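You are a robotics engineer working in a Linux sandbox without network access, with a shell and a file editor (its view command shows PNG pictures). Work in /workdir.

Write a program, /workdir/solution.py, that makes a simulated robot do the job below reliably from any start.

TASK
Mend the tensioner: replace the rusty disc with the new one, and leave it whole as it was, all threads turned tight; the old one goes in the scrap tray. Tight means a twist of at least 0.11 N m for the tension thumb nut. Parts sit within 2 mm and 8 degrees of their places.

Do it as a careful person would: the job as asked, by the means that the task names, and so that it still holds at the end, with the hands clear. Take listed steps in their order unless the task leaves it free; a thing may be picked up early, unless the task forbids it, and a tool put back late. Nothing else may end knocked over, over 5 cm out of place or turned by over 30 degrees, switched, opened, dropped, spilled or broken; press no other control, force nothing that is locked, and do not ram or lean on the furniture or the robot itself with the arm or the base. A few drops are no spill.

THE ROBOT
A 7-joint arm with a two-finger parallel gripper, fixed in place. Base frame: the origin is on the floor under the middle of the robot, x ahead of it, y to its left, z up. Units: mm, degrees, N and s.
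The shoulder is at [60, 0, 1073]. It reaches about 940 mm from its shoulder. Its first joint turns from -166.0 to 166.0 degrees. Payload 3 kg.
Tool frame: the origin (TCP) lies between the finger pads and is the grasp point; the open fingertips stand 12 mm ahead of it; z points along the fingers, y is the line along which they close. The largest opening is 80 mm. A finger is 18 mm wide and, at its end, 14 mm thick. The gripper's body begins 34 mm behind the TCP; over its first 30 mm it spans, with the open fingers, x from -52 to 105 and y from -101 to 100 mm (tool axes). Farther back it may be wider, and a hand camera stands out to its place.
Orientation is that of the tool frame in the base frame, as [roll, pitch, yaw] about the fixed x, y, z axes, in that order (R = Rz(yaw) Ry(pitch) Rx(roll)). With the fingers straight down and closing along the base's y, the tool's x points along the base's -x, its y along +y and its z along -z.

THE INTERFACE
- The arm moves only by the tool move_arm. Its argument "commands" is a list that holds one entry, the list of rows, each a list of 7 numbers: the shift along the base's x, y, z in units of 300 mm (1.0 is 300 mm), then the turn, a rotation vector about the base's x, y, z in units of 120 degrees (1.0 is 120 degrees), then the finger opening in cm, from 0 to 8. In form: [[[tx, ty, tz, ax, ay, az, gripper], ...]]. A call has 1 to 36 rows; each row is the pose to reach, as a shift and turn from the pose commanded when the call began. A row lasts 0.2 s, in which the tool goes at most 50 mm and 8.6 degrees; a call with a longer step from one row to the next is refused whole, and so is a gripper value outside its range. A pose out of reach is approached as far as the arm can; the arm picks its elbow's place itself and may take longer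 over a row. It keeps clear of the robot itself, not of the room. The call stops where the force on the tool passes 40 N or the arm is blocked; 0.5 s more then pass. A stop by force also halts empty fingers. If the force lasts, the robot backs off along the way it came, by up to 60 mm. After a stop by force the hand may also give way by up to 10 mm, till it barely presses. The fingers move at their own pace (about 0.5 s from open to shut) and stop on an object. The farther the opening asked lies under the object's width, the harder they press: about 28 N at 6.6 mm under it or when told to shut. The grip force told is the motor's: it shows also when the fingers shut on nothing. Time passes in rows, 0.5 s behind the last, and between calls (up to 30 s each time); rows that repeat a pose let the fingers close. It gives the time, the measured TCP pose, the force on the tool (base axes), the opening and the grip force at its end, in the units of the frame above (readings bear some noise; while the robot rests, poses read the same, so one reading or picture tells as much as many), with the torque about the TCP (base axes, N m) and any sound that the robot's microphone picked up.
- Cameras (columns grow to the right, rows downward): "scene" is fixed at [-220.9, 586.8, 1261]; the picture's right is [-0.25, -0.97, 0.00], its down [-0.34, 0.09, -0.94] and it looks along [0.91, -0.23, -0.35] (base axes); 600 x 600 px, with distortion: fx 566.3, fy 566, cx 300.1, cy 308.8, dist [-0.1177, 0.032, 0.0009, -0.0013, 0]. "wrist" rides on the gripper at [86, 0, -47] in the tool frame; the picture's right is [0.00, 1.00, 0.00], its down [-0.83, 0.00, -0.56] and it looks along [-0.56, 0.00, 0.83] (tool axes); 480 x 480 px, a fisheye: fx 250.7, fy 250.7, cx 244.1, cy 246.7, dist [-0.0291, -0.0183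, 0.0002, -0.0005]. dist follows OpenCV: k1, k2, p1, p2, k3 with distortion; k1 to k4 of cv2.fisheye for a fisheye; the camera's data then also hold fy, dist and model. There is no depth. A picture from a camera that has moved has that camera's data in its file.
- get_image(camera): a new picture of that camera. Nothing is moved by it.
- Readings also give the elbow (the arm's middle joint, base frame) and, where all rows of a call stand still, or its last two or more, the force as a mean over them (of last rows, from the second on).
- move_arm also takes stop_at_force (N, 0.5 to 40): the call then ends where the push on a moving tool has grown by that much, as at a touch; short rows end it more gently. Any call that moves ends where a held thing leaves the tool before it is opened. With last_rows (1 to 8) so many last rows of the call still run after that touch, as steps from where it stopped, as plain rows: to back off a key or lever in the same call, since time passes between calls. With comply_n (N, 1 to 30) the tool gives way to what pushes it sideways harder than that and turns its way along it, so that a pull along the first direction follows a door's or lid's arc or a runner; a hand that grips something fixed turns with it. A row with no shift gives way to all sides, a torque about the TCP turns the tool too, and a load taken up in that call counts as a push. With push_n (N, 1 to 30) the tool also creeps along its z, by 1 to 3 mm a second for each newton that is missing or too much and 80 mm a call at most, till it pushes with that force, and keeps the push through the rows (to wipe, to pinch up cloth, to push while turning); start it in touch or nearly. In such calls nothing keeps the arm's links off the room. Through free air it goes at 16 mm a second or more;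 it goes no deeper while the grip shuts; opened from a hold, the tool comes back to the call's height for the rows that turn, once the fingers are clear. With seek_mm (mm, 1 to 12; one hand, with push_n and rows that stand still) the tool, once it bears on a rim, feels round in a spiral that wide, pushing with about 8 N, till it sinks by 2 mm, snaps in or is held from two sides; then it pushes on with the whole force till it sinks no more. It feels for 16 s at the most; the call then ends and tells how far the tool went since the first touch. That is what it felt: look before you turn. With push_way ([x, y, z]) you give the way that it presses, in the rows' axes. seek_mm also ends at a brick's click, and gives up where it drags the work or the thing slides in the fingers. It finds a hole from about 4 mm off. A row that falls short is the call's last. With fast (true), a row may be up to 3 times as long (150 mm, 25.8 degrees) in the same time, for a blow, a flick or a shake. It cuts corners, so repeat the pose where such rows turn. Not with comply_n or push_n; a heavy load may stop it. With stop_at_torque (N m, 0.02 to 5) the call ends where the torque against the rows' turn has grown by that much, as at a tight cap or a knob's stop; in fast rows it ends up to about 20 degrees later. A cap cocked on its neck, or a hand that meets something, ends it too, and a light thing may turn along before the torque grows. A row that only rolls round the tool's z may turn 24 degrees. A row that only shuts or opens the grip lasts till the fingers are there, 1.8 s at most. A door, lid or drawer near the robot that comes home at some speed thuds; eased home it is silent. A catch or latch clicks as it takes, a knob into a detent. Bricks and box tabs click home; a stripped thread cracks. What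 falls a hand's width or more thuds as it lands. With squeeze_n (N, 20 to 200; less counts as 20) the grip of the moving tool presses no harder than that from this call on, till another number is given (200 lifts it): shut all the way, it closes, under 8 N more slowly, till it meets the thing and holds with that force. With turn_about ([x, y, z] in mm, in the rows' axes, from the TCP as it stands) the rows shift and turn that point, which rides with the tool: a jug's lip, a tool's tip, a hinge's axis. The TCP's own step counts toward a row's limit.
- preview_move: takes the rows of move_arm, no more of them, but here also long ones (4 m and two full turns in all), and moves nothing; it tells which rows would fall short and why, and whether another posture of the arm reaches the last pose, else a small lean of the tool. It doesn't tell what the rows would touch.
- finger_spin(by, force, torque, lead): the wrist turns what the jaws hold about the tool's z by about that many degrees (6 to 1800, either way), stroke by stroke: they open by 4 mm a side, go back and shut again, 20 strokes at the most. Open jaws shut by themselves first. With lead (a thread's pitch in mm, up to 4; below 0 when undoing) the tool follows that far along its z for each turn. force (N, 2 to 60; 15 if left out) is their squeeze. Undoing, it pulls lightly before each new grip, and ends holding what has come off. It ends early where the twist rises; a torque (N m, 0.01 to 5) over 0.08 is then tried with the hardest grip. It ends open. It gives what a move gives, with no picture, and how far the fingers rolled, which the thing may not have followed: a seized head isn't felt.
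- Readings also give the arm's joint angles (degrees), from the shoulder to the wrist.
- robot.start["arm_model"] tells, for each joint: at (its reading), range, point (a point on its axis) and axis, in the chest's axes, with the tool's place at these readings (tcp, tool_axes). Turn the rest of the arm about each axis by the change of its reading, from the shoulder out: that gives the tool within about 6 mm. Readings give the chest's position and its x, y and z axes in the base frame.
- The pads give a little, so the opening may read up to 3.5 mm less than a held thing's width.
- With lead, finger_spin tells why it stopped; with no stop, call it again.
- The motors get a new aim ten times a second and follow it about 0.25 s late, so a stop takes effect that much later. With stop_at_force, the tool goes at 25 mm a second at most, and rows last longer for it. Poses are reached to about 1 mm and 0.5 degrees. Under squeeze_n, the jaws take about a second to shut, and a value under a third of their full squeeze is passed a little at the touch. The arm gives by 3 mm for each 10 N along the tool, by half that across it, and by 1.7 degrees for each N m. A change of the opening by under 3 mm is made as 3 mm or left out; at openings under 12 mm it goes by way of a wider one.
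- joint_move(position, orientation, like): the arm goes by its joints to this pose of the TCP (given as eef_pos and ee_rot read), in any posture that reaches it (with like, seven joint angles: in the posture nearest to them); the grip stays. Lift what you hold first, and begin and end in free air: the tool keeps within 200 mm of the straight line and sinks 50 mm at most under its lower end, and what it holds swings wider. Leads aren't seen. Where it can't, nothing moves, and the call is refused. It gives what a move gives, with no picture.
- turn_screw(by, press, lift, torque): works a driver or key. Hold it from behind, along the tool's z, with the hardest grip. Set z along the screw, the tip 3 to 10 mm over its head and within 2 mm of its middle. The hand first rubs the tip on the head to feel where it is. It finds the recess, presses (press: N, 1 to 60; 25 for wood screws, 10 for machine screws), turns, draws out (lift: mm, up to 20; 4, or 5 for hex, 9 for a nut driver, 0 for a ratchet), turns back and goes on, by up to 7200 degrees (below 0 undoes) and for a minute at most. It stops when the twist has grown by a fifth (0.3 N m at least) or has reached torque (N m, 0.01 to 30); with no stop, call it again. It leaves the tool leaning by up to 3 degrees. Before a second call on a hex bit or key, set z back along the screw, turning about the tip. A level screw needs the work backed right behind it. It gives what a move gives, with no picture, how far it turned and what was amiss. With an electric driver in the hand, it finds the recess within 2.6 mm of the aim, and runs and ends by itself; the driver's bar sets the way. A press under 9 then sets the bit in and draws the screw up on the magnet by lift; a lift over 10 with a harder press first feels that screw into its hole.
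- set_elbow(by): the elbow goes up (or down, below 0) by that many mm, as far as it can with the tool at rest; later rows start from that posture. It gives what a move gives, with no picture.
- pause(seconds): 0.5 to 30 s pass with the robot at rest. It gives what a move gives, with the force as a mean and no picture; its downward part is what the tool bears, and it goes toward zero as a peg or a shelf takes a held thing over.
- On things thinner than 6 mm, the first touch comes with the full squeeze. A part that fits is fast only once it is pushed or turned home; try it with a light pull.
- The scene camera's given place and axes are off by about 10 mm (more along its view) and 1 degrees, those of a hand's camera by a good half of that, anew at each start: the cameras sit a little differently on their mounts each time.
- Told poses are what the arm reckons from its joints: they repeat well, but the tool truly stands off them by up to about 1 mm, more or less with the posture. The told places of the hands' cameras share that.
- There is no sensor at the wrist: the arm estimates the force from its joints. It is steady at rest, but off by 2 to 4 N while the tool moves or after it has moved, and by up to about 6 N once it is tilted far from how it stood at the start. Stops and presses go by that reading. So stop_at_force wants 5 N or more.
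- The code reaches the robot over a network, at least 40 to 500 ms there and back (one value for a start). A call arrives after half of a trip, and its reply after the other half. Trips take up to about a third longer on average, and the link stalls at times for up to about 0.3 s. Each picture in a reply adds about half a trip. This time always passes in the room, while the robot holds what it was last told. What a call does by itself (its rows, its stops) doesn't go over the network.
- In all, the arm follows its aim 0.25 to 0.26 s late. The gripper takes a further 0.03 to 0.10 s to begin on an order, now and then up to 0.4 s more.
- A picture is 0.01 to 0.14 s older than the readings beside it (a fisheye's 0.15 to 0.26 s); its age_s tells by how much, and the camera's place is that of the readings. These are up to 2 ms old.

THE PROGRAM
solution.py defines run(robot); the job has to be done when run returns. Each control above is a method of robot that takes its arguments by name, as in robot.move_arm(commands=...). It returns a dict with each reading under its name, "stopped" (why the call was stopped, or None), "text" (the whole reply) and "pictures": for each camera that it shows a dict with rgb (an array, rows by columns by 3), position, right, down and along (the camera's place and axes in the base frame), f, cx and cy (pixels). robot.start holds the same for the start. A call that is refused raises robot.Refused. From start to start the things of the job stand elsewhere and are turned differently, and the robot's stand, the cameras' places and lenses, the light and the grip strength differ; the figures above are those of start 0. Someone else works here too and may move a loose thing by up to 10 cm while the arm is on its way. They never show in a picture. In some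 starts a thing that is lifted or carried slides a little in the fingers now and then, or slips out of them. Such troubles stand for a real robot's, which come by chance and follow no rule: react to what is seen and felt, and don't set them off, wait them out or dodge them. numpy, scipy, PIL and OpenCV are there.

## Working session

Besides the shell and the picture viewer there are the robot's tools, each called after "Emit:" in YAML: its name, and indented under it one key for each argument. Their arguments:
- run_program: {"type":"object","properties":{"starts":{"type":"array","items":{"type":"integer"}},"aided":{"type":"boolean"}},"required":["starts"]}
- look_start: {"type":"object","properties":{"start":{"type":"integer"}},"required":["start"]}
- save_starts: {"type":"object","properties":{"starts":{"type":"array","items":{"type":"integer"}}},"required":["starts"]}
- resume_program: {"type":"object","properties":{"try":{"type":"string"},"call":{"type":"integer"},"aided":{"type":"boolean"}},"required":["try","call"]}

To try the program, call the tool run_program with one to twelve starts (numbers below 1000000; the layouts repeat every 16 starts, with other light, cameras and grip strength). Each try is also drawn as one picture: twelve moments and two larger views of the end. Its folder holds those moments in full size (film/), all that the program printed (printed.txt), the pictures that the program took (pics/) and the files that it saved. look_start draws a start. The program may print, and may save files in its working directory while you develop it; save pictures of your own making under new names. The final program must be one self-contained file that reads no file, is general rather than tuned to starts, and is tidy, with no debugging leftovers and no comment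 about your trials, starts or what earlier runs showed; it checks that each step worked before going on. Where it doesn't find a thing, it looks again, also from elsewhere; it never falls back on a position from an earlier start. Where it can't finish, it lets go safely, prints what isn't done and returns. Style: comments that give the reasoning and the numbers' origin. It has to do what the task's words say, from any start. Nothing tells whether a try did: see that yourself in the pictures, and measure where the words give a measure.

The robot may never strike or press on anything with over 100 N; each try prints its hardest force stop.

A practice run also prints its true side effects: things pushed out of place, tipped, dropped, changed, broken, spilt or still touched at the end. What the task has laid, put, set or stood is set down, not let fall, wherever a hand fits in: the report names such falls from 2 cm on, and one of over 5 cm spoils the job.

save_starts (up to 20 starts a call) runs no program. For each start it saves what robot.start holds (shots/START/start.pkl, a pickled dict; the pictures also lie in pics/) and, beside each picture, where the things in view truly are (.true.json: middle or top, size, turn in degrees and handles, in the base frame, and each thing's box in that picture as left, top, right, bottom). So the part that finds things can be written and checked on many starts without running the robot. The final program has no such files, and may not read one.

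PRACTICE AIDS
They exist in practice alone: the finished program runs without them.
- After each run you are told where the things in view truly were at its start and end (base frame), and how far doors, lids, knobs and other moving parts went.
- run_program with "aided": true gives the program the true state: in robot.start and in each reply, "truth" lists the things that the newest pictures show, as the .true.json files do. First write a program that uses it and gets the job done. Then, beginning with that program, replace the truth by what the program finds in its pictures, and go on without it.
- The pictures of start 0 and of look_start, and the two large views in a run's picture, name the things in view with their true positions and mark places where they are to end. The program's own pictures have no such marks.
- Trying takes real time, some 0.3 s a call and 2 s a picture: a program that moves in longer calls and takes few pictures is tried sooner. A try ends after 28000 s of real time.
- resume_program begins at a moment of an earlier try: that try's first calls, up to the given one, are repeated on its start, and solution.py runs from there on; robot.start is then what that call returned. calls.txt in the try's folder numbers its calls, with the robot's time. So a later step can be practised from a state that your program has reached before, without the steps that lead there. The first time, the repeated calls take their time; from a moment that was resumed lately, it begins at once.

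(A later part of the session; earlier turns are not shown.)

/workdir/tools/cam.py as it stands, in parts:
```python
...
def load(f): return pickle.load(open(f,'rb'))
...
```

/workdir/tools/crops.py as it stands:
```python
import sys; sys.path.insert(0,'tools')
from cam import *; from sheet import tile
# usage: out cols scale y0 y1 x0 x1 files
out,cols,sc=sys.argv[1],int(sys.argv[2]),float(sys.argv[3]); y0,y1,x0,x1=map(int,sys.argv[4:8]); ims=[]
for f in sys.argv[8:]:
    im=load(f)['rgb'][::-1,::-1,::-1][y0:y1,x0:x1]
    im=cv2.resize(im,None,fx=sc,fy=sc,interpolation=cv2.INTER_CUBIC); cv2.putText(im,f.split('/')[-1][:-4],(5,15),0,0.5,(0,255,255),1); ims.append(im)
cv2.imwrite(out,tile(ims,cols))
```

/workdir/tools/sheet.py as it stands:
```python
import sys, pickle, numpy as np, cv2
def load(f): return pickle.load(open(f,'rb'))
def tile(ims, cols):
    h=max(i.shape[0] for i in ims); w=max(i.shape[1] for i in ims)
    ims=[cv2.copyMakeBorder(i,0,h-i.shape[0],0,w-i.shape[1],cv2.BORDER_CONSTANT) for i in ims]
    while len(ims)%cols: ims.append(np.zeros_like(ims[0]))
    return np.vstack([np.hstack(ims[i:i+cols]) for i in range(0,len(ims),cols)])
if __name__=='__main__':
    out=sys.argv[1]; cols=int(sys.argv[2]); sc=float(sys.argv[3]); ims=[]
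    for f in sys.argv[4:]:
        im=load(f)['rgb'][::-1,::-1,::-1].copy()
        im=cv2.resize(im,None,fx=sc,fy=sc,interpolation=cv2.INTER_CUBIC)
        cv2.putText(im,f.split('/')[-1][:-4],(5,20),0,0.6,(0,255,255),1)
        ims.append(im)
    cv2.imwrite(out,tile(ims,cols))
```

View /workdir/view/a.png

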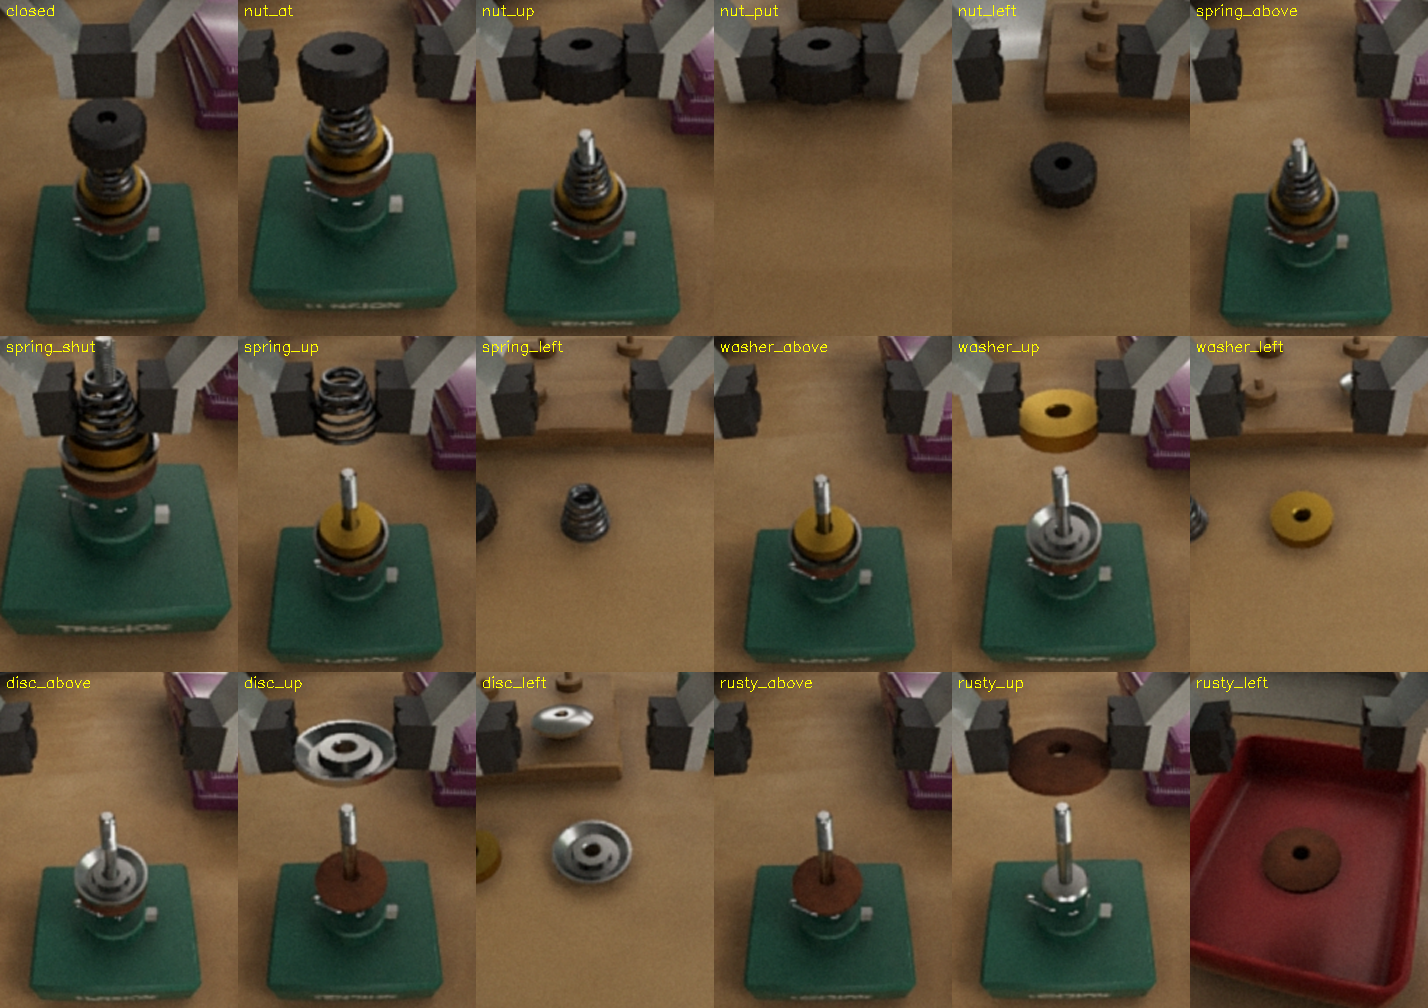

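View /workdir/view/b.png

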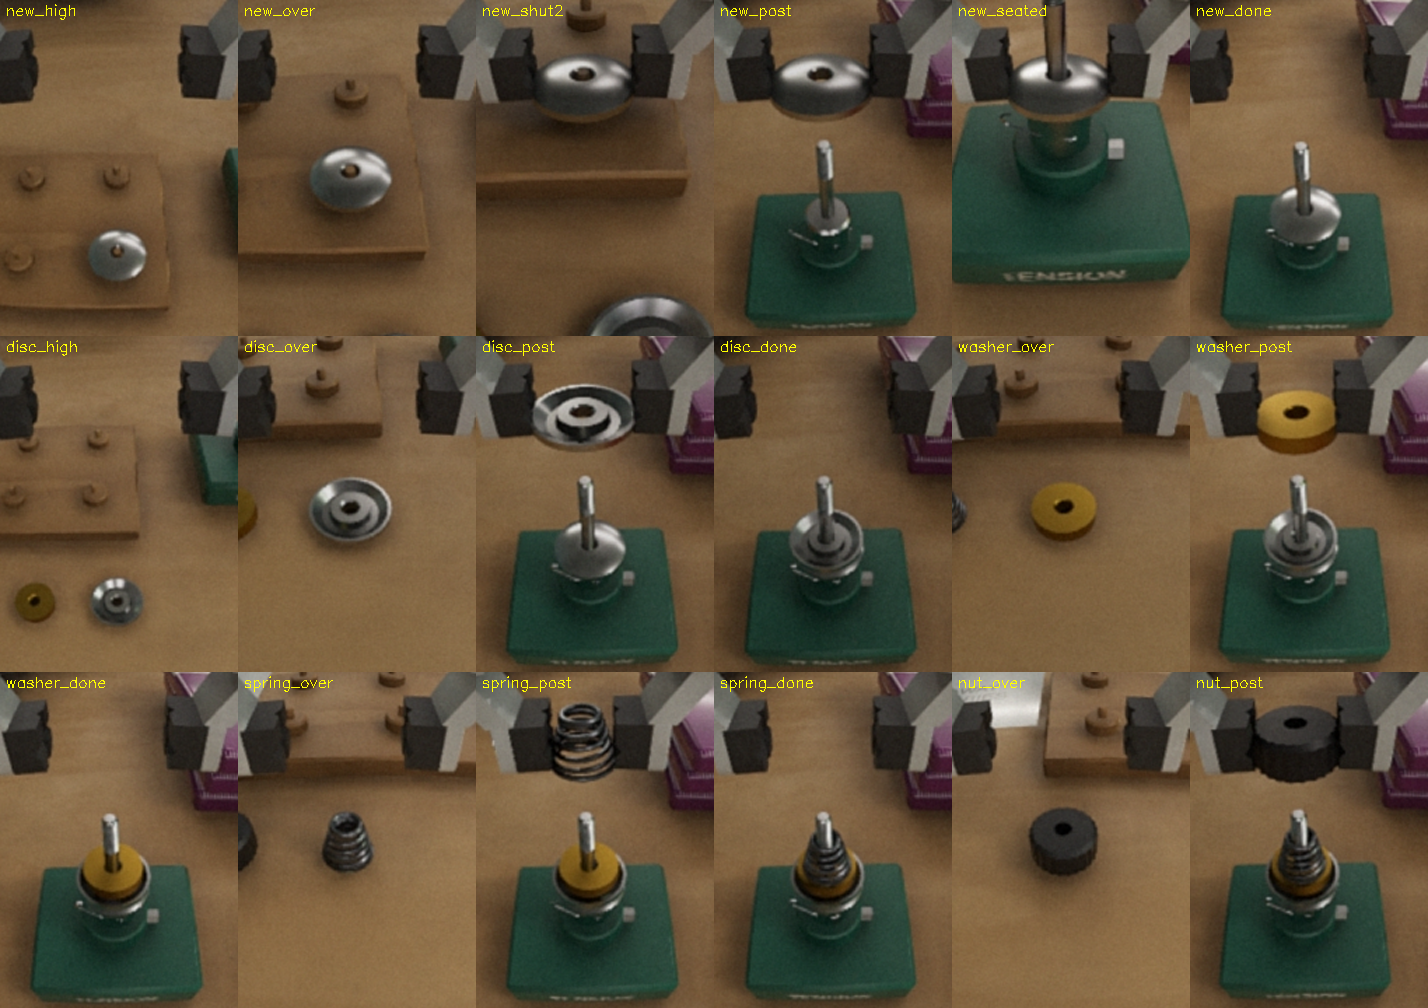

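```bash
cd /workdir; python3 tools/sheet.py view/a.png 5 0.7 runs/01[34]_start{1,2,3,4,5,6,7,8,9,10,11,12,13,14,15}/s0.pkl 2>&1 | tail -1; ls runs/013_start5 | head -3; fs=$(ls runs/014_start*/s0.pkl runs/013_start{3,8,10}/s0.pkl); python3 tools/sheet.py view/a.png 5 0.72 $fs;  fs=$(ls runs/014_start*/washer_left.pkl runs/013_start{3,8,10}/washer_left.pkl); python3 tools/crops.py view/b.png 5 1.2 100 300 110 370 $fs
```

```text
film
film.png
pics
```

View /workdir/view/a.png

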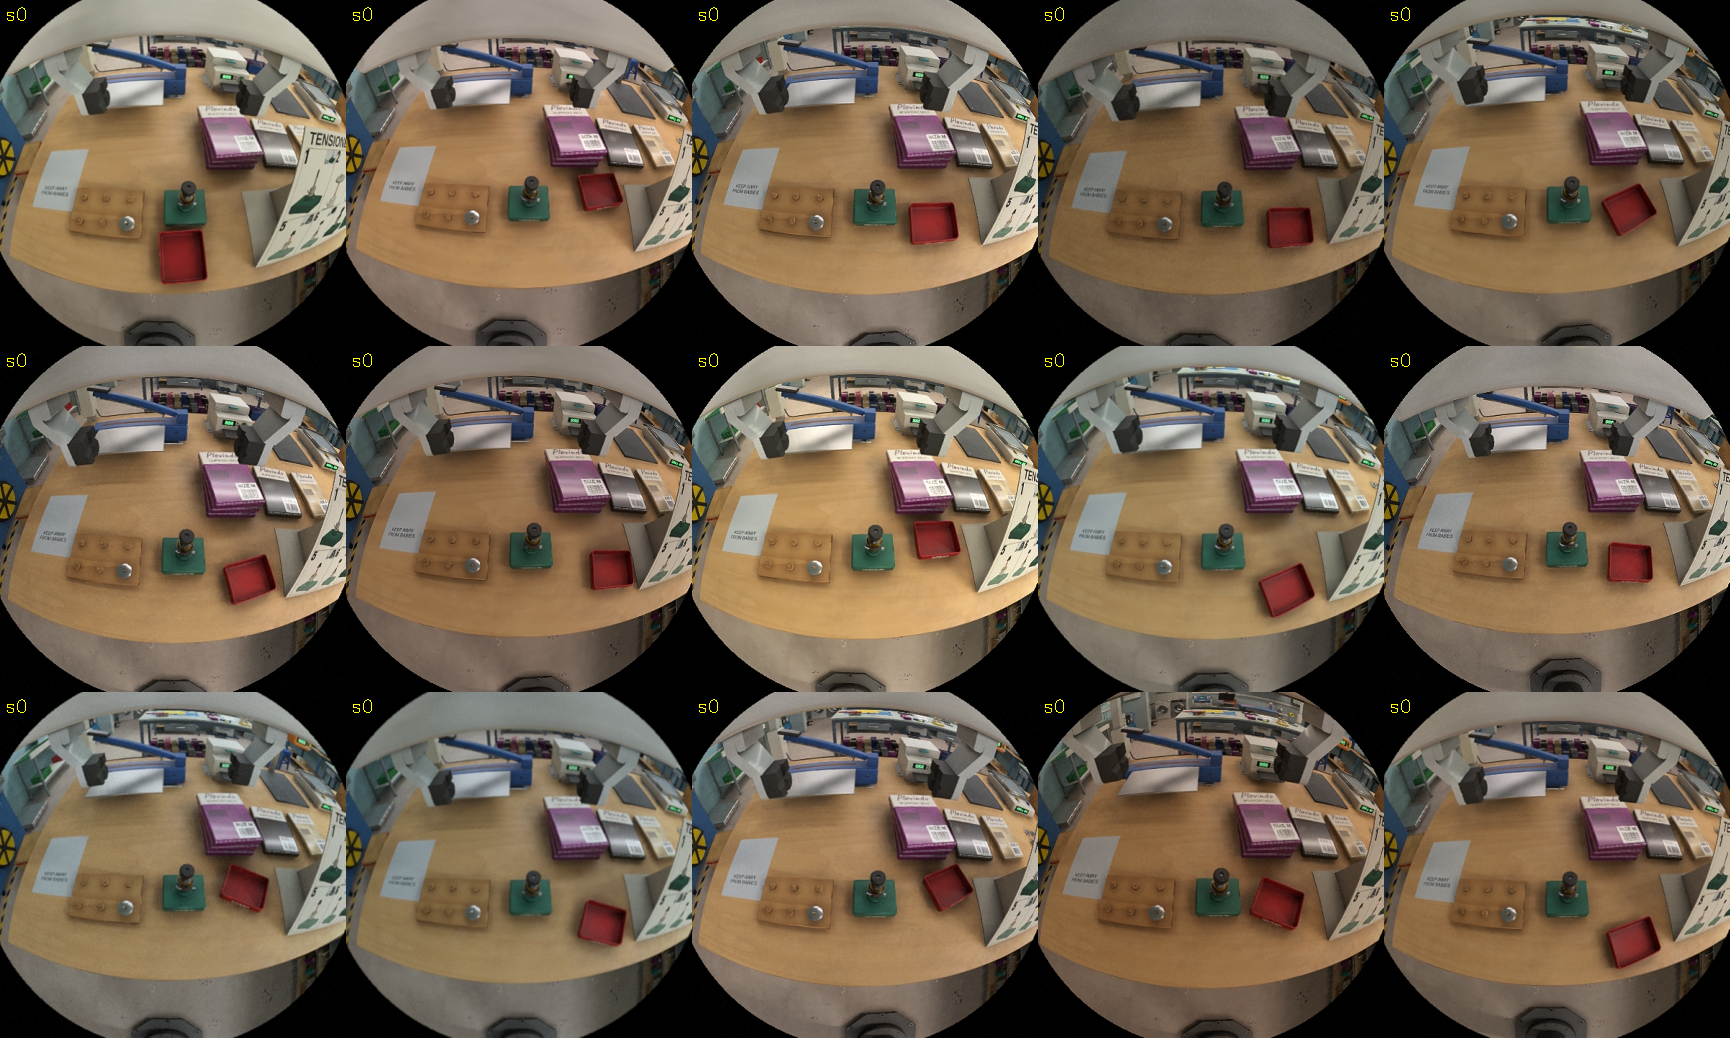

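View /workdir/view/b.png

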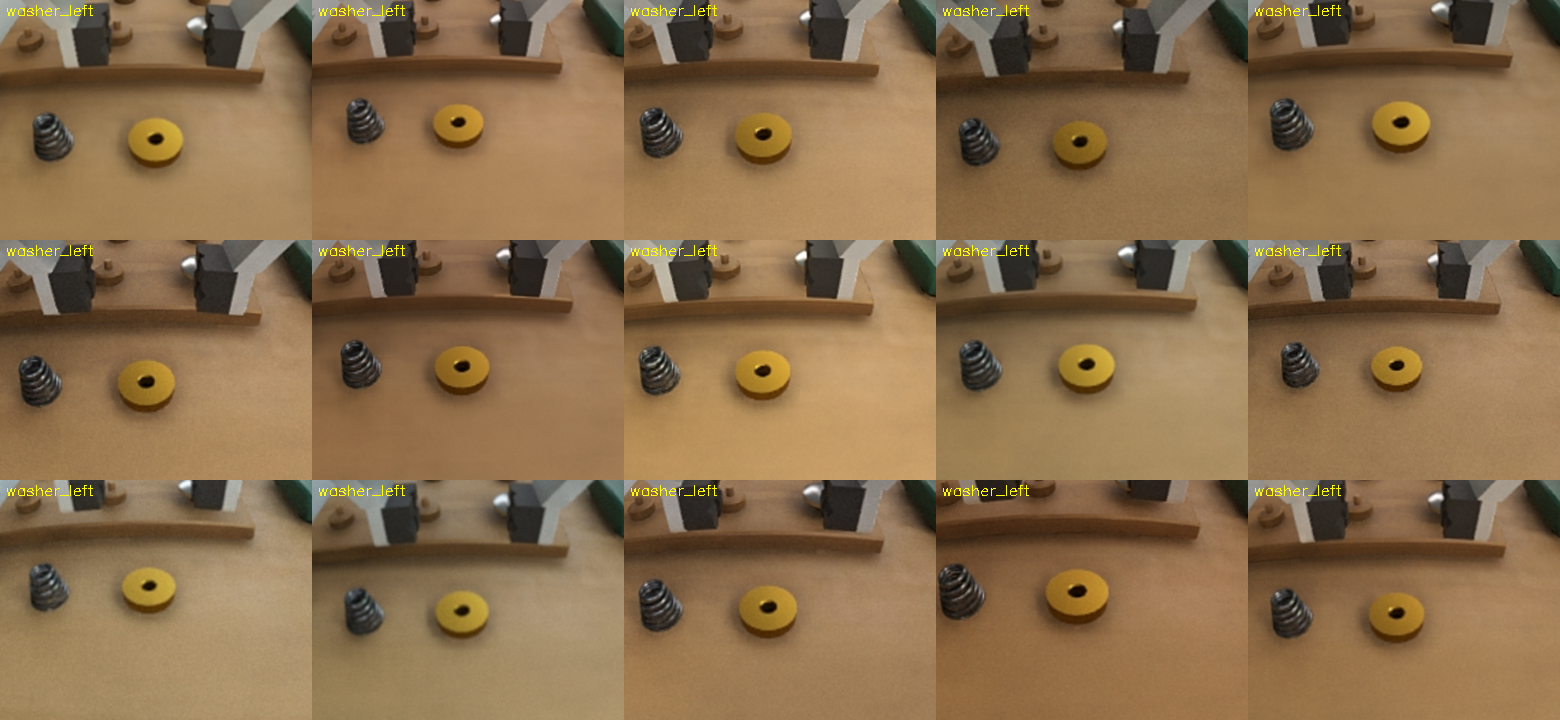

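```bash
cd /workdir; python3 -c "
import pickle,numpy as np
d=pickle.load(open('runs/014_start1/c1.pkl','rb'))
print({k:v for k,v in d.items() if k not in('rgb','truth')})
for t in d['truth']: print(t)
s=pickle.load(open('shots/1/start.pkl','rb')); print(s.keys()); print({k:v for k,v in s['pictures']['scene'].items() if k!='rgb'})
"; head -12 runs/014_start1/calls.txt | cut -c1-200; ls runs/014_start1/pics | head -6; cat runs/014_start1/pics/$(ls runs/014_start1/pics | grep json | grep -v true| sed -n 3p)
```

```text
{'position': array([ 585.9,  445.3, 1007.7]), 'right': array([-0.7071,  0.7071, -0.0008]), 'down': array([0.5843, 0.5851, 0.5623]), 'along': array([ 0.3981,  0.3971, -0.8269]), 'f': 250.7, 'cx': 244.1, 'cy': 246.7, 'fy': 250.7, 'dist': array([-0.0291, -0.0183,  0.0002, -0.0005]), 'model': 'fisheye', 'age_s': 0.155, 'eef_pos': [646.9, 506.0, 960.3], 'ee_rot': [-180.0, 0.0, -135.0], 'width': 80.0}
{'name': 'disc', 'centre': [532.0, 564.0, 842.0], 'size': [30.0, 32.0, 5.0], 'yaw': -45.0, 'tilt': 180, 'foot_top_z': [840.0, 845.0]}
{'name': 'disc', 'centre': [647.0, 506.0, 889.0], 'size': [30.0, 32.0, 5.0], 'yaw': -45.0, 'tilt': 0, 'foot_top_z': [887.0, 892.0]}
{'name': 'release washer', 'centre': [647.0, 506.0, 895.0], 'size': [23.0, 23.0, 6.0], 'yaw': -45.0, 'tilt': 0, 'foot_top_z': [892.0, 898.0]}
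{'name': 'beehive spring', 'centre': [647.0, 506.0, 907.0], 'size': [19.0, 19.0, 18.0], 'yaw': -45.0, 'tilt': 0, 'foot_top_z': [898.0, 916.0]}
{'name': 'tension thumb nut', 'centre': [647.0, 506.0, 923.0], 'size': [25.0, 26.0, 15.0], 'yaw': -45.0, 'tilt': 0, 'foot_top_z': [916.0, 931.0]}
{'name': 'rusty disc', 'centre': [647.0, 506.0, 884.0], 'size': [30.0, 32.0, 5.0], 'yaw': -45.0, 'tilt': 180, 'foot_top_z': [882.0, 887.0]}
{'name': 'scrap tray', 'top': [716.0, 359.0, 824.0], 'size': [104.0, 84.0], 'yaw': -50.0}
{'name': 'tensioner block', 'centre': [647.0, 506.0, 874.0], 'size': [90.0, 80.0, 108.0], 'yaw': -45.0, 'tilt': 0, 'foot_top_z': [820.0, 927.0]}
{'name': 'scrap tray', 'centre': [716.0, 359.0, 832.0], 'size': [110.0, 90.0, 25.0], 'yaw': -50.0, 'tilt': 0, 'foot_top_z': [820.0, 845.0]}
{'name': 'pegboard', 'centre': [513.0, 626.0, 833.0], 'size': [176.0, 116.0, 26.0], 'yaw': -45.0, 'tilt': 0, 'foot_top_z': [820.0, 846.0]}
{'name': 'belt pack', 'centre': [884.0, 559.0, 875.0], 'size': [140.0, 200.0, 22.0], 'yaw': -39.0, 'tilt': 0, 'foot_top_z': [864.0, 886.0]}
{'name': 'belt pack', 'centre': [884.0, 559.0, 853.0], 'size': [140.0, 200.0, 22.0], 'yaw': -42.0, 'tilt': 0, 'foot_top_z': [842.0, 864.0]}
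{'name': 'belt pack', 'centre': [884.0, 559.0, 831.0], 'size': [140.0, 200.0, 22.0], 'yaw': -45.0, 'tilt': 0, 'foot_top_z': [820.0, 842.0]}
{'name': 'polythene tube', 'centre': [460.0, 813.0, 820.0], 'corners': [[336.0, 795.0, 820.0], [442.0, 689.0, 820.0], [583.0, 831.0, 820.0], [477.0, 937.0, 820.0]], 'top_z': 820.0, 'own_corners': [[336.0, 795.0, 820.0], [442.0, 689.0, 820.0], [583.0, 831.0, 820.0], [477.0, 937.0, 820.0]], 'lies_open': 1.0}
{'name': 'belt pack', 'centre': [1011.0, 431.0, 831.0], 'size': [140.0, 200.0, 22.0], 'yaw': -49.0, 'tilt': 0, 'foot_top_z': [820.0, 842.0]}
dict_keys(['stopped', 'text', 'clock', 'eef_pos', 'ee_rot', 'wrist_force', 'ft_torque', 'gripper_width', 'finger_force', 'joint angles', 'elbow', 'chest position', 'chest axes', 'pictures', 'arm_model'])
{'position': array([ 616.8, -473.9, 1546.1]), 'right': array([ 0.9672, -0.254 ,  0.    ]), 'down': array([-0.1521, -0.5793, -0.8008]), 'along': array([ 0.2034,  0.7745, -0.599 ]), 'f': 652.1, 'cx': 300.1, 'cy': 308.8, 'fy': 651.7, 'dist': array([-0.1177,  0.032 ,  0.0009, -0.0013,  0.    ]), 'model': 'radial', 'age_s': 0.032}
1 1.0 s move_arm
2 3.9 s move_arm
3 4.0 s get_image
4 5.6 s move_arm
5 5.7 s get_image
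6 7.4 s move_arm
7 7.5 s get_image
8 8.7 s move_arm
9 8.7 s get_image
10 11.7 s move_arm
11 11.8 s get_image
12 15.2 s move_arm
000_scene.json
000_scene.png
000_wrist.json
000_wrist.png
003_wrist.json
003_wrist.png
{"position": [522.2, 423.8, 1196.5], "right": [-0.7079, 0.7063, 0.0022], "down": [0.5841, 0.5838, 0.5638], "along": [0.3969, 0.4005, -0.8259], "f": 250.7, "cx": 244.1, "cy": 246.7, "fy": 250.7, "dist": [-0.0291, -0.0183, 0.0002, -0.0005], "model": "fisheye", "age_s": 0.173}
```

```bash
cd /workdir; cat > /tmp/a.py <<'E'
import sys; sys.path.insert(0,'tools')
from cam import *; from sheet import tile
ims=[]
for s in range(16):
    p=load(f'shots/{s}/start.pkl')['pictures']
    ims.append(np.hstack([cv2.resize(p['scene']['rgb'],(240,240),interpolation=cv2.INTER_AREA),cv2.resize(p['wrist']['rgb'],(240,240),interpolation=cv2.INTER_AREA)])[...,::-1])
cv2.imwrite('view/a.png',tile(ims,4))
for s in range(16):
    r=load(f'shots/{s}/start.pkl'); print(s,r['eef_pos'],r['ee_rot'],r['pictures']['scene']['position'])
E
python3 /tmp/a.py
```

```text
0 [340.9, 190.3, 1173.6] [180.0, 0.1, -179.9] [-220.9  586.8 1261. ]
1 [456.7, 120.6, 1180.2] [179.9, 0.0, -180.0] [ 616.8 -473.9 1546.1]
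2 [415.6, 117.8, 1144.8] [179.9, 0.1, 179.9] [ 541.8 1170.  1205.3]
3 [153.0, 468.2, 1169.5] [180.0, 0.0, -180.0] [1712.5   31.5 1778.6]
4 [337.0, 395.8, 1137.1] [-180.0, 0.0, -180.0] [ 740.8 1139.3 1350.4]
5 [458.8, 241.3, 1096.7] [-180.0, 0.0, -180.0] [ 770.3 1146.8 1339.1]
6 [341.6, 345.0, 1094.7] [179.9, 0.1, 180.0] [1426.3  358.8 1300.2]
7 [381.2, 352.0, 1115.2] [-180.0, 0.0, 180.0] [1393.9  339.8 1467.9]
8 [14.5, 534.8, 1168.3] [180.0, 0.0, -180.0] [ 866.1 -794.4 1431. ]
9 [354.5, 250.0, 1108.6] [-180.0, 0.0, -180.0] [ 626.6 1077.8 1278.8]
10 [411.5, -10.0, 1184.4] [179.7, -0.1, -179.6] [1385.7  222.8 1461.9]
11 [14.9, 397.8, 1095.8] [180.0, 0.0, 180.0] [1483.9  356.1 1284.7]
12 [191.5, 411.1, 1157.4] [-180.0, 0.0, 180.0] [ 976.9 -498.4 1182.4]
13 [499.3, 139.6, 1181.3] [-179.9, 0.0, -179.9] [ 565.7 1289.  1263.2]
14 [403.6, 285.7, 1115.7] [180.0, 0.0, -180.0] [1563.1  161.8 1307.4]
15 [91.3, 367.5, 1154.4] [-180.0, 0.0, -180.0] [1569.1  187.9 1252.6]
```

View /workdir/view/a.png

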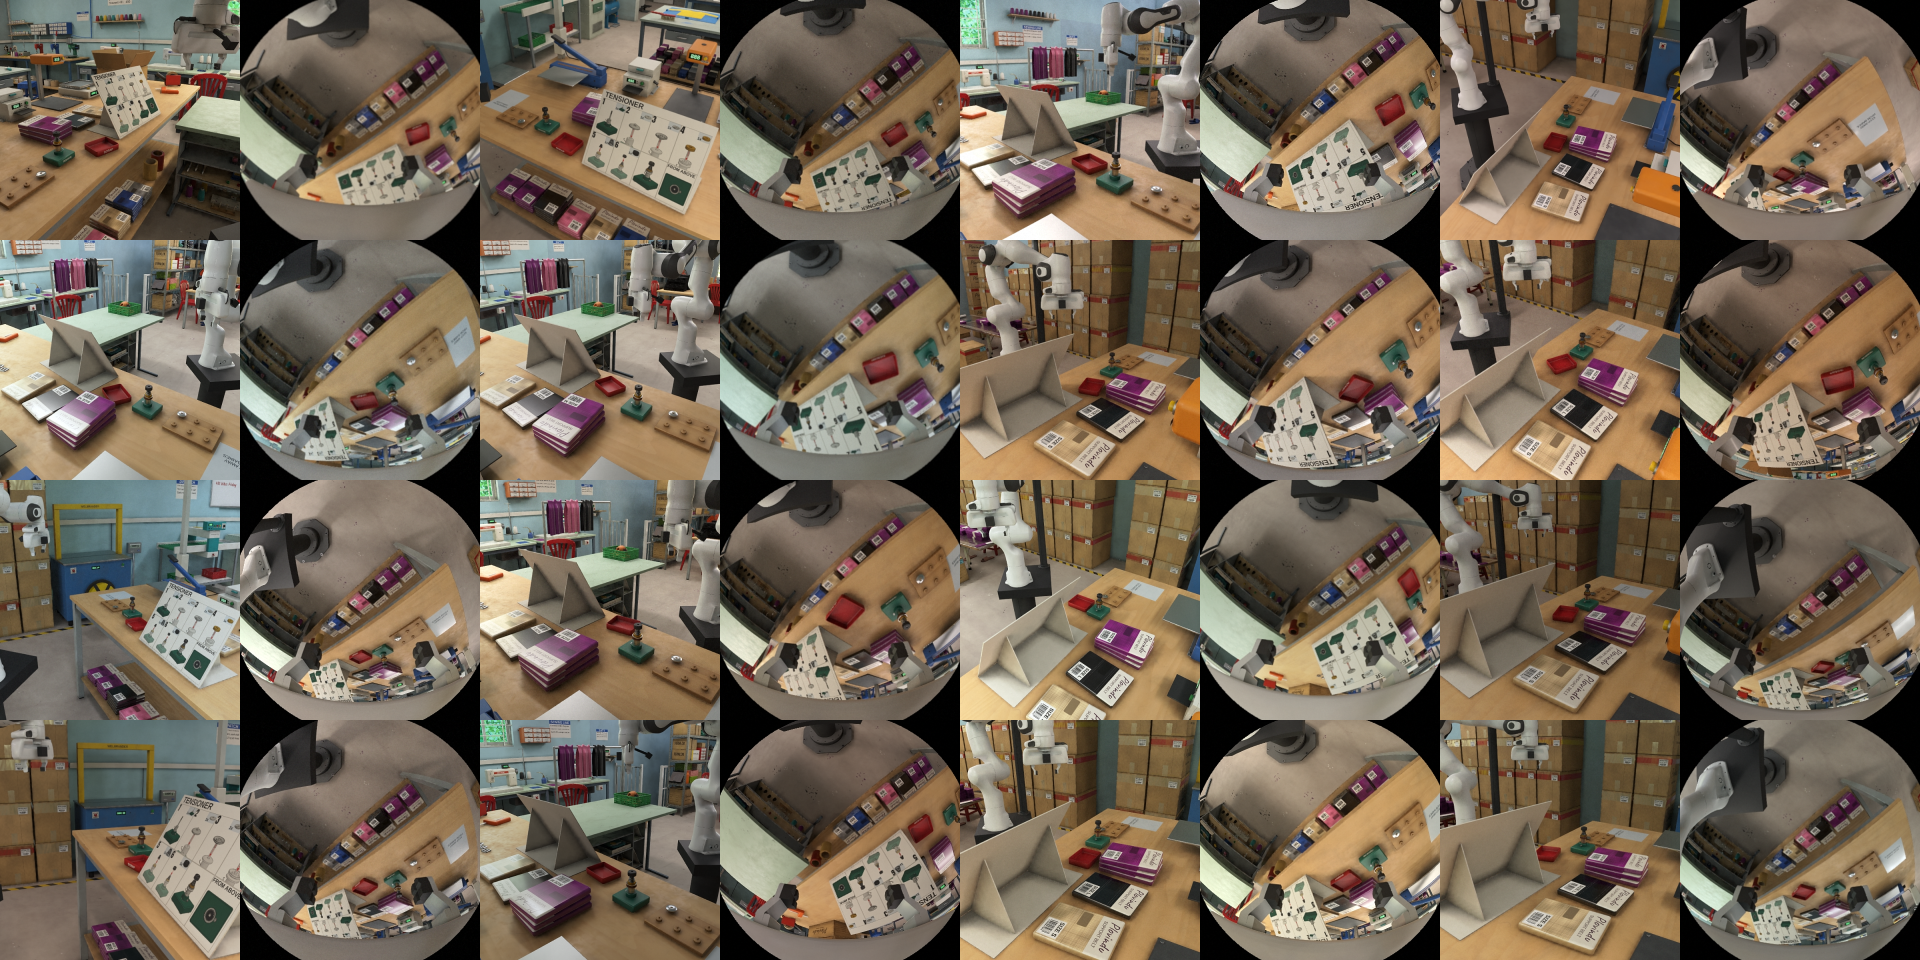

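```bash
mkdir -p /workdir/dev; cd /workdir; cat > dev/v0.py <<'E'
import numpy as np, cv2, pickle, glob
from scipy.ndimage import gaussian_filter1d
from scipy.optimize import least_squares
from scipy.spatial import ConvexHull
from scipy.spatial.transform import Rotation
UP=np.array([0,0,1.])
def unit(v): return v/np.linalg.norm(v,axis=-1,keepdims=True)
class View:
    def __init__(s,p):
        s.p=p; s.rgb=cv2.GaussianBlur(p['rgb'].astype(np.float32),(0,0),.6)
        s.told_axes=np.array([p['right'],p['down'],p['along']]); s.told=np.array(p['position'],float); s.remount(np.zeros(6))
    def remount(s,m):
        s.eye=s.told+m[:3]@s.told_axes; s.axes=Rotation.from_rotvec(m[3:6],degrees=True).as_matrix()@s.told_axes
    def project(s,X):
        p=s.p; x,y,z=np.moveaxis((X-s.eye)@s.axes.T,-1,0); k=p['dist']; r=np.maximum(np.hypot(x,y),1e-9)
        a=np.arctan2(r,z)
        g=a*np.polyval([k[3],k[2],k[1],k[0],1],a*a)/r
        return np.stack([p['f']*x*g+p['cx'],p['fy']*y*g+p['cy']],-1)
def sample(im,uv):
    uv=uv.astype(np.float32); return cv2.remap(im,uv[...,0],uv[...,1],cv2.INTER_LINEAR)
def turned(profile,n=48):
    a=np.linspace(0,2*np.pi,n,endpoint=False)
    return np.concatenate([np.c_[r*np.cos(a),r*np.sin(a),np.full(n,z)] for r,z in profile])
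def box(l,w,rc,levels):
    a=np.linspace(0,np.pi/2,6); P=[]
    for inset,z in levels:
        for sx in(1,-1):
            for sy in(1,-1):
                r=max(rc-inset,0)
                P.append(np.c_[sx*(l/2-inset-r+r*np.cos(a)),sy*(w/2-inset-r+r*np.sin(a)),np.full(6,z)])
    return np.concatenate(P)
def place(P,pose): return Rotation.from_euler('z',pose[3],degrees=True).apply(P)+pose[:3]
def outline(solid,pose,eye,n):
    rays=place(solid,pose)-eye; ax=unit(rays.mean(0)); e1=unit(np.cross(ax,[1,.3,.1])); e2=np.cross(ax,e1)
    flat=np.c_[rays@e1,rays@e2]/(rays@ax)[:,None]
    i=ConvexHull(flat).vertices; i=np.r_[i,i[0]]
    s=np.r_[0,np.cumsum(np.linalg.norm(np.diff(flat[i],axis=0),axis=1))]; t=np.linspace(0,s[-1],n,endpoint=False)
    return np.stack([np.interp(t,s,solid[i,k]) for k in range(3)],-1)
def edges(view,field,solid,pose,reach,n=90):
    P=outline(solid,pose,view.eye,n); uv=view.project(place(P,pose))
    t=unit(np.roll(uv,-1,0)-np.roll(uv,1,0)); nrm=np.c_[t[:,1],-t[:,0]]
    nrm*=np.sign(np.sum(nrm*(uv-uv.mean(0))))
    off=np.arange(-reach-2,reach+2.01,.2)
    prof=sample(field,uv[:,None]+off[None,:,None]*nrm[:,None])
    drop=-gaussian_filter1d(prof,3,axis=1,order=1)[:,10:-10]*5; off=off[10:-10]
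    k=np.argmax(drop,1); st=drop[np.arange(n),k]
    ok=(k>0)&(k<len(off)-1)&(st>.3*np.percentile(st,75))
    return P[ok],(uv+off[k,None]*nrm)[ok],nrm[ok]
def load(f): return pickle.load(open(f,'rb'))
DIRS=sorted(glob.glob('runs/014_start*'))+['runs/013_start3','runs/013_start8','runs/013_start10']
def truth(p,name):
    return [t for t in p['truth'] if t['name']==name]
def green(v): return v.rgb[...,1]-.78*v.rgb[...,0]
def dark(v): return -v.rgb[...,1]
E
cat > dev/t1.py <<'E'
import sys; sys.path.insert(0,'dev'); sys.path.insert(0,'tools')
from v0 import *
from sheet import tile
np.set_printoptions(precision=2,suppress=True,linewidth=200)
def calib(views,pose,dims,fitdims=False,usenut=True,verbose=False):
    x=np.r_[np.zeros(6),pose,0,0,0,0]
    nut=turned([(12.5,96),(12.5,110),(11.5,111)])
    blk=box(dims[0],dims[1],dims[2],[(0,0),(0,dims[3]-dims[4]),(dims[4],dims[3])])
    for reach in (24,16,8,4,2.5,2):
        obs=[]
        for v in views:
            v.remount(x[:6]); obs.append((v,0,*edges(v,green(v),blk,x[6:10],reach)))
            if reach<=8 and usenut:
                P,m,n=edges(v,dark(v),nut,x[6:10],reach,40); obs.append((v,1,P,m,n))
        def res(x,split=False):
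            for v in views: v.remount(x[:6])
            r=[np.sum((v.project(place(P,x[6:10]+(np.r_[x[12:14],0,0] if k else 0)))-m)*n,1)-x[10+k] for v,k,P,m,n in obs]
            if split: return r
            return np.concatenate(r+[x[:3]/30,x[3:6]/3,[(x[8]-820)*3],x[10:12],x[12:14]*(1 if fitdims else 100)])
        x=least_squares(res,x,loss='cauchy',f_scale=reach/6).x
    r=res(x,True)
    return x,obs,r
if __name__=='__main__':
  for d in DIRS:
    ps=[load(f'{d}/{n}.pkl') for n in ['s0','s1']+[f'c{i}' for i in range(9)]]
    T=np.array(truth(ps[2],'tensioner block')[0]['centre']); views=[View(p) for p in ps]
    x,obs,r=calib(views,np.r_[T[:2],820,-45],(90,80,4,30,1.5),True)
    print(d[5:],x[:6],x[6:8]-T[:2],x[8:],'rms',np.array([1.48*np.median(np.abs(np.concatenate(r[k::2]))) for k in(0,1)]))
    if d.endswith('start1'):
        ims=[]
        for v in views[2:8]:
            im=cv2.resize(v.p['rgb'][...,::-1],None,fx=4,fy=4,interpolation=cv2.INTER_CUBIC); c=[]
            for (w,k,P,m,n) in obs:
                if w is v:
                    uv=v.project(place(P,x[6:10])); c.append(uv)
                    for a,b in zip(uv,m): cv2.circle(im,tuple(((a+.5)*4).astype(int)),1,(0,255,255),-1); cv2.circle(im,tuple(((b+.5)*4).astype(int)),1,(0,0,255),-1)
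            c=(np.concatenate(c).mean(0)*4).astype(int); ims.append(im[c[1]-300:c[1]+380,c[0]-290:c[0]+290][::-1,::-1])
        cv2.imwrite('view/a.png',tile(ims,3))
E
time python3 dev/t1.py
```

```text
014_start1 [-4.92  2.72 -5.56  0.55 -0.72 -0.32] [-0.35 -0.6 ] [820.   -44.21   1.38  -0.36  -0.19   0.62] rms [0.36 0.56]
014_start11 [ 2.12 -2.71  5.44 -0.17  0.47 -0.84] [ 1.52 -0.99] [820.   -44.89   1.58  -0.39  -0.19   0.54] rms [0.29 0.44]
014_start12 [-3.35  5.41  3.82  0.36 -0.57  0.5 ] [-0.52 -0.23] [820.   -44.79   1.46  -0.54  -0.04   0.38] rms [0.34 0.46]
014_start13 [-1.64 -2.34 -3.54 -0.34 -0.74  0.68] [ 0.75 -0.21] [820.   -44.77   1.51  -0.35  -0.3    0.55] rms [0.4  0.42]
014_start14 [-5.33 -0.11 -1.11 -0.06  0.26 -0.19] [-0.64  0.06] [820.   -44.84   1.4   -0.38  -0.22   0.49] rms [0.46 0.61]
014_start15 [-0.45 -3.34  1.68  0.37 -0.31 -0.02] [-0.32 -0.95] [820.   -44.84   1.5   -0.18   0.     0.58] rms [0.34 0.54]
014_start2 [ -1.56  -5.34 -15.25   0.11  -0.    -0.18] [-0.28 -1.29] [820.   -45.15   1.37  -0.18   0.1    0.41] rms [0.45 0.58]
014_start4 [ -1.45 -13.58  -4.59   0.23  -0.29   0.1 ] [ 0.49 -0.9 ] [820.   -44.93   1.21  -0.05   0.01   0.23] rms [0.44 0.64]
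014_start5 [-0.37 -0.67 -7.55  0.04 -0.41 -0.01] [-1.13 -0.6 ] [820.   -44.79   1.52  -0.18   0.12   0.6 ] rms [0.3  0.45]
014_start6 [-1.36 -0.96  5.67  0.15  0.06  0.57] [-1.21  0.41] [820.   -44.73   1.5   -0.5   -0.19   0.34] rms [0.38 0.5 ]
014_start7 [-3.69 -6.24 16.58  0.03  0.61  0.91] [-0.88 -0.68] [820.   -44.44   1.46  -0.26   0.04   0.44] rms [0.41 0.54]
014_start9 [-0.75 -1.01 -1.13  0.46  0.22 -0.35] [-0.14 -0.9 ] [820.   -45.26   1.45  -0.43   0.01   0.45] rms [0.48 0.5 ]
013_start3 [ -2.46  -7.18 -15.79   0.49  -0.13  -0.01] [-0.49  0.63] [820.   -45.51   1.43  -0.33   0.11   0.36] rms [0.35 0.57]
013_start8 [-5.16  0.27  2.06  0.31 -0.35 -0.37] [ 0.1  -0.82] [820.   -45.42   1.5   -0.17  -0.02   0.37] rms [0.38 0.58]
013_start10 [ 3.32  0.24 -6.01  0.71  0.45 -0.29] [-0.48 -2.73] [820.   -45.29   1.14  -0.34   0.2    0.71] rms [0.61 0.68]
real	1m17.410s
user	2m8.928s
sys	0m0.900s
```

View /workdir/view/a.png

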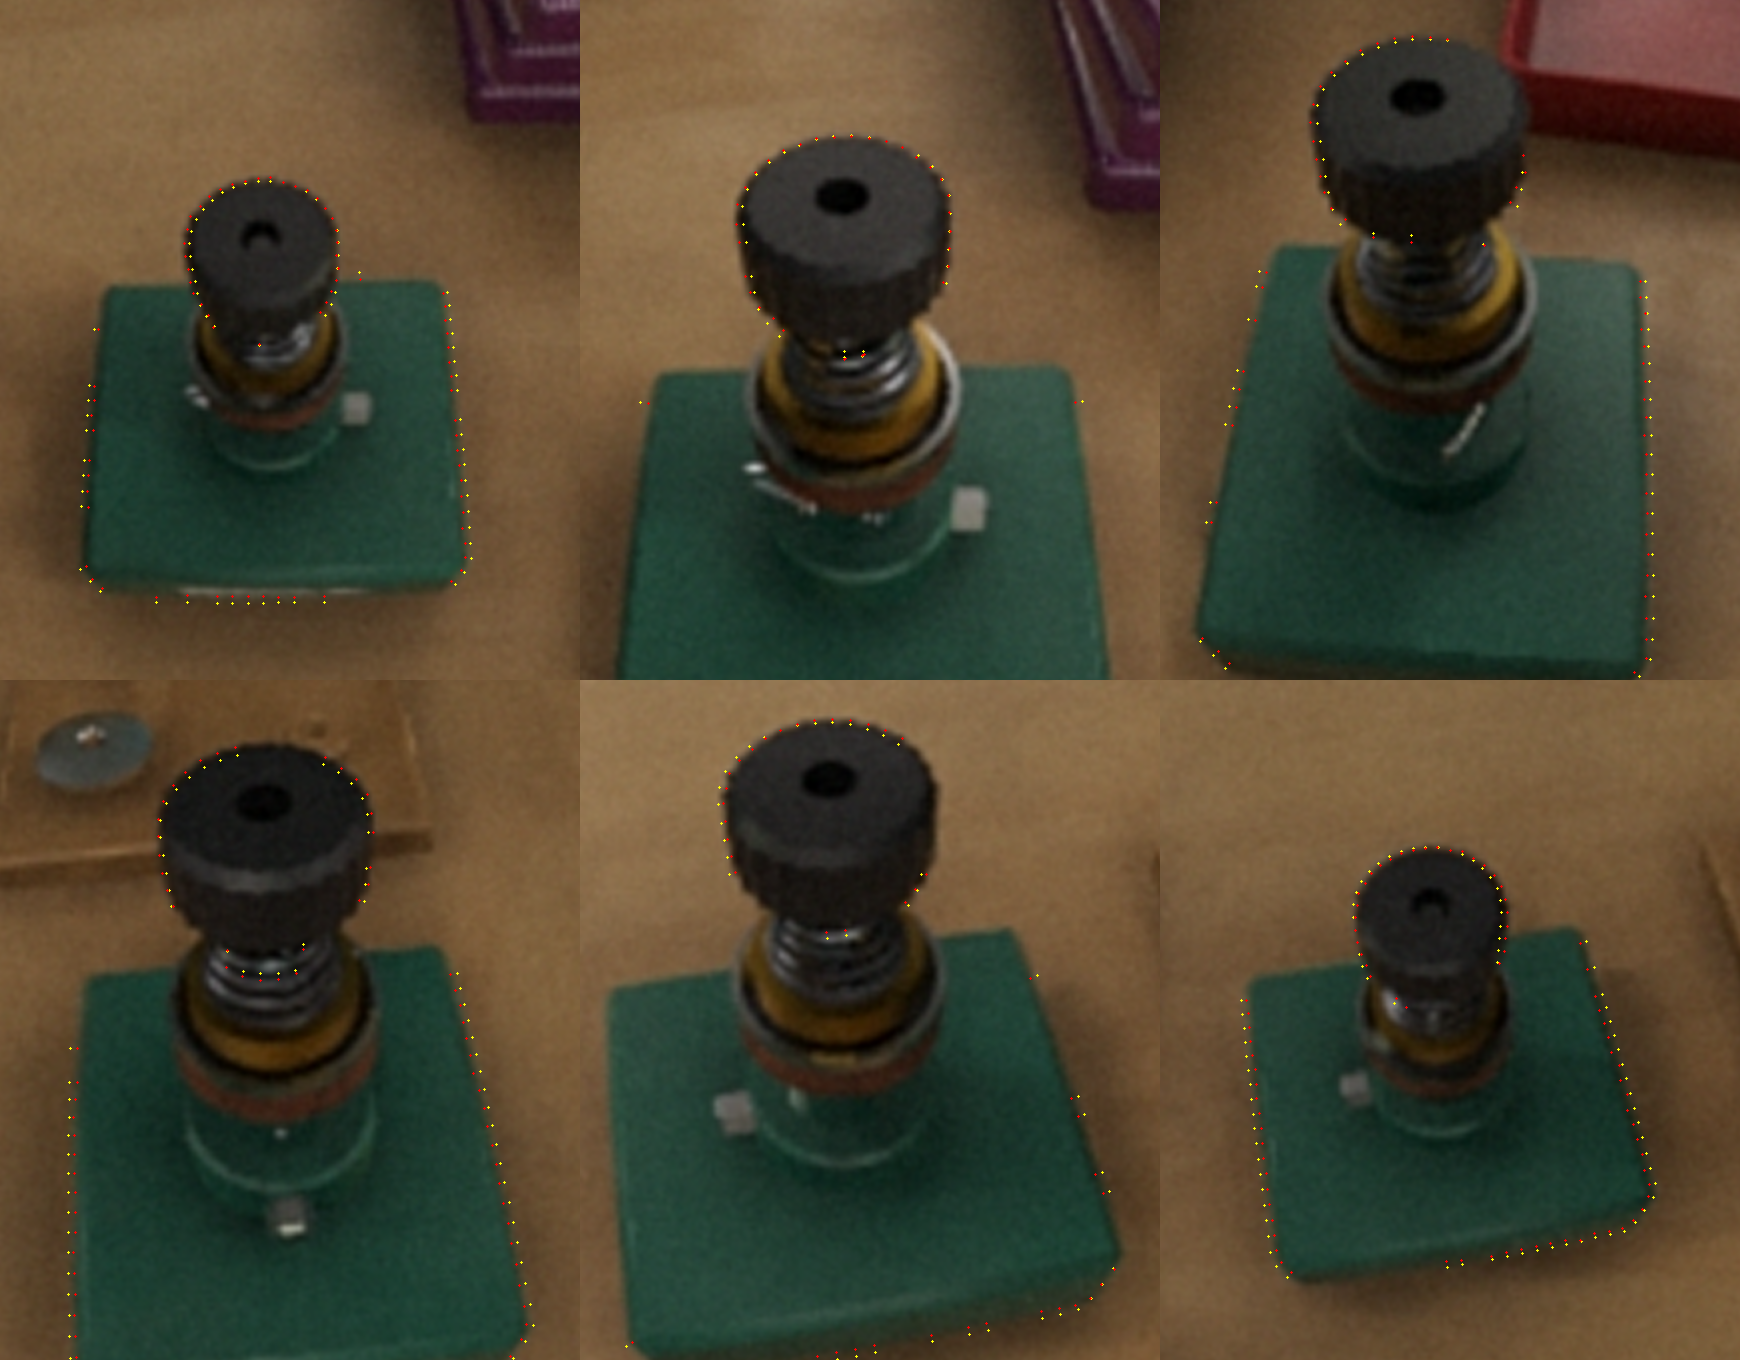

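```bash
cd /workdir; cat > dev/t2.py <<'E'
import sys; sys.path.insert(0,'dev'); sys.path.insert(0,'tools')
from v0 import *
from sheet import tile
np.set_printoptions(precision=2,suppress=True,linewidth=200)
def shape(P,s):
    top=(P[:,2]>10)[:,None]; sg=np.c_[np.sign(P[:,:2]),np.ones(len(P))]
    return P+sg*np.where(top,s[:3],np.r_[s[3:5],0])
def calib(views,pose,H):
    x=np.r_[np.zeros(6),pose,0,0,0,0,0,0,0,0,0]
    nut=turned([(12.5,96),(12.5,109.8),(11.3,111)])
    blk=box(90,80,3,[(0,0),(0,H-1.5),(.4,H-.4),(1.5,H)])
    for reach in (24,16,8,5,4,2.5,2):
        obs=[]
        for v in views:
            v.remount(x[:6]); B=shape(blk,x[14:]); P,m,n=edges(v,green(v),B,x[6:10],reach); P=shape(P,-x[14:]); obs.append((v,0,P,m,n))
            if reach<=8:
                P,m,n=edges(v,dark(v),nut,x[6:10],reach,40); obs.append((v,1,P,m,n))
        def res(x,split=False):
            for v in views: v.remount(x[:6])
            r=[np.sum((v.project(place(P if k else shape(P,x[14:]),x[6:10]+(np.r_[x[12:14],0,0] if k else 0)))-m)*n,1)-x[10+k] for v,k,P,m,n in obs]
            if split: return r
            return np.concatenate(r+[x[:3]/30,x[3:6]/3,[(x[8]-820)*30],x[10:12]*30,x[12:14],x[14:]*(.01 if reach<10 else 10)])
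        x=least_squares(res,x,loss='cauchy',f_scale=reach/6).x
    return x,obs,res(x,True)
for d in DIRS[::2]:
    ps=[load(f'{d}/{n}.pkl') for n in ['s0','s1']+[f'c{i}' for i in range(9)]]
    T=np.array(truth(ps[2],'tensioner block')[0]['centre']); views=[View(p) for p in ps]
    x,obs,r=calib(views,np.r_[T[:2],820,-45],25)
    print(d[5:],x[:6],x[6:8]-T[:2],x[9],x[12:14],x[14:],'rms',np.array([1.48*np.median(np.abs(np.concatenate(r[k::2]))) for k in(0,1)]))
    if d.endswith('start1'):
        ims=[]
        for v in views[2:8]:
            im=cv2.resize(v.p['rgb'][...,::-1],None,fx=3,fy=3,interpolation=cv2.INTER_CUBIC); c=[]
            for (w,k,P,m,n) in obs:
                if w is v:
                    uv=v.project(place(P if k else shape(P,x[14:]),x[6:10])); c.append(uv)
                    for a,b in zip(uv,m): cv2.circle(im,tuple(((a+.5)*3).astype(int)),1,(0,255,255),-1); cv2.circle(im,tuple(((b+.5)*3).astype(int)),1,(0,0,255),-1)
            c=(np.concatenate(c).mean(0)*3).astype(int); ims.append(im[c[1]-230:c[1]+350,c[0]-240:c[0]+240][::-1,::-1])
        cv2.imwrite('view/a.png',tile(ims,3))
E
export OMP_NUM_THREADS=1 OPENBLAS_NUM_THREADS=1; time python3 dev/t2.py
```

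```text
014_start1 [-5.05  2.42 -4.58  0.48 -0.77 -0.67] [-0.4  -0.29] -44.57204982576317 [-0.24  0.27] [-0.16  0.14 -1.11 -5.33 -1.23] rms [0.5  0.73]
014_start12 [-3.43  5.2   4.2   0.27 -0.62  0.34] [-0.31 -0.02] -44.84709312303536 [-0.28  0.17] [ 0.14  0.39 -1.09 -6.52 -0.87] rms [0.44 0.65]
014_start14 [-5.36 -0.44 -0.63 -0.07  0.26 -0.43] [-0.58  0.27] -45.063888564746286 [-0.25  0.32] [ 0.35  0.63 -1.03 -7.25 -0.67] rms [0.33 0.76]
014_start2 [ -1.53  -5.39 -14.63   0.07  -0.    -0.28] [-0.03 -0.99] -45.16872231477548 [-0.11  0.15] [ 0.    0.32 -1.16 -7.35 -1.6 ] rms [0.42 0.57]
014_start5 [-0.38 -0.67 -7.09 -0.03 -0.42 -0.24] [-0.84 -0.24] -44.81108221066423 [-0.18  0.27] [-0.05  0.27 -0.73 -5.99 -1.4 ] rms [0.37 0.58]
014_start7 [-3.58 -6.42 16.53 -0.04  0.62  0.61] [-0.69 -0.45] -44.7570848362784 [-0.11  0.24] [ 0.3   0.6  -1.1  -7.14 -0.65] rms [0.37 0.67]
013_start3 [ -3.07  -6.76 -15.1    0.3   -0.31   0.15] [-0.34  0.88] -45.03875779521467 [-0.1   0.16] [ 0.35  0.61 -1.39 -1.26 -0.83] rms [0.42 0.62]
013_start10 [ 3.26  0.18 -6.03  0.6   0.32 -0.17] [ 0.1  -1.79] -44.736012611544204 [-0.63  0.01] [-0.81 -1.34  0.38 -5.49  5.87] rms [0.55 0.88]
real	2m0.514s
user	1m48.113s
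sys	0m0.623s
```

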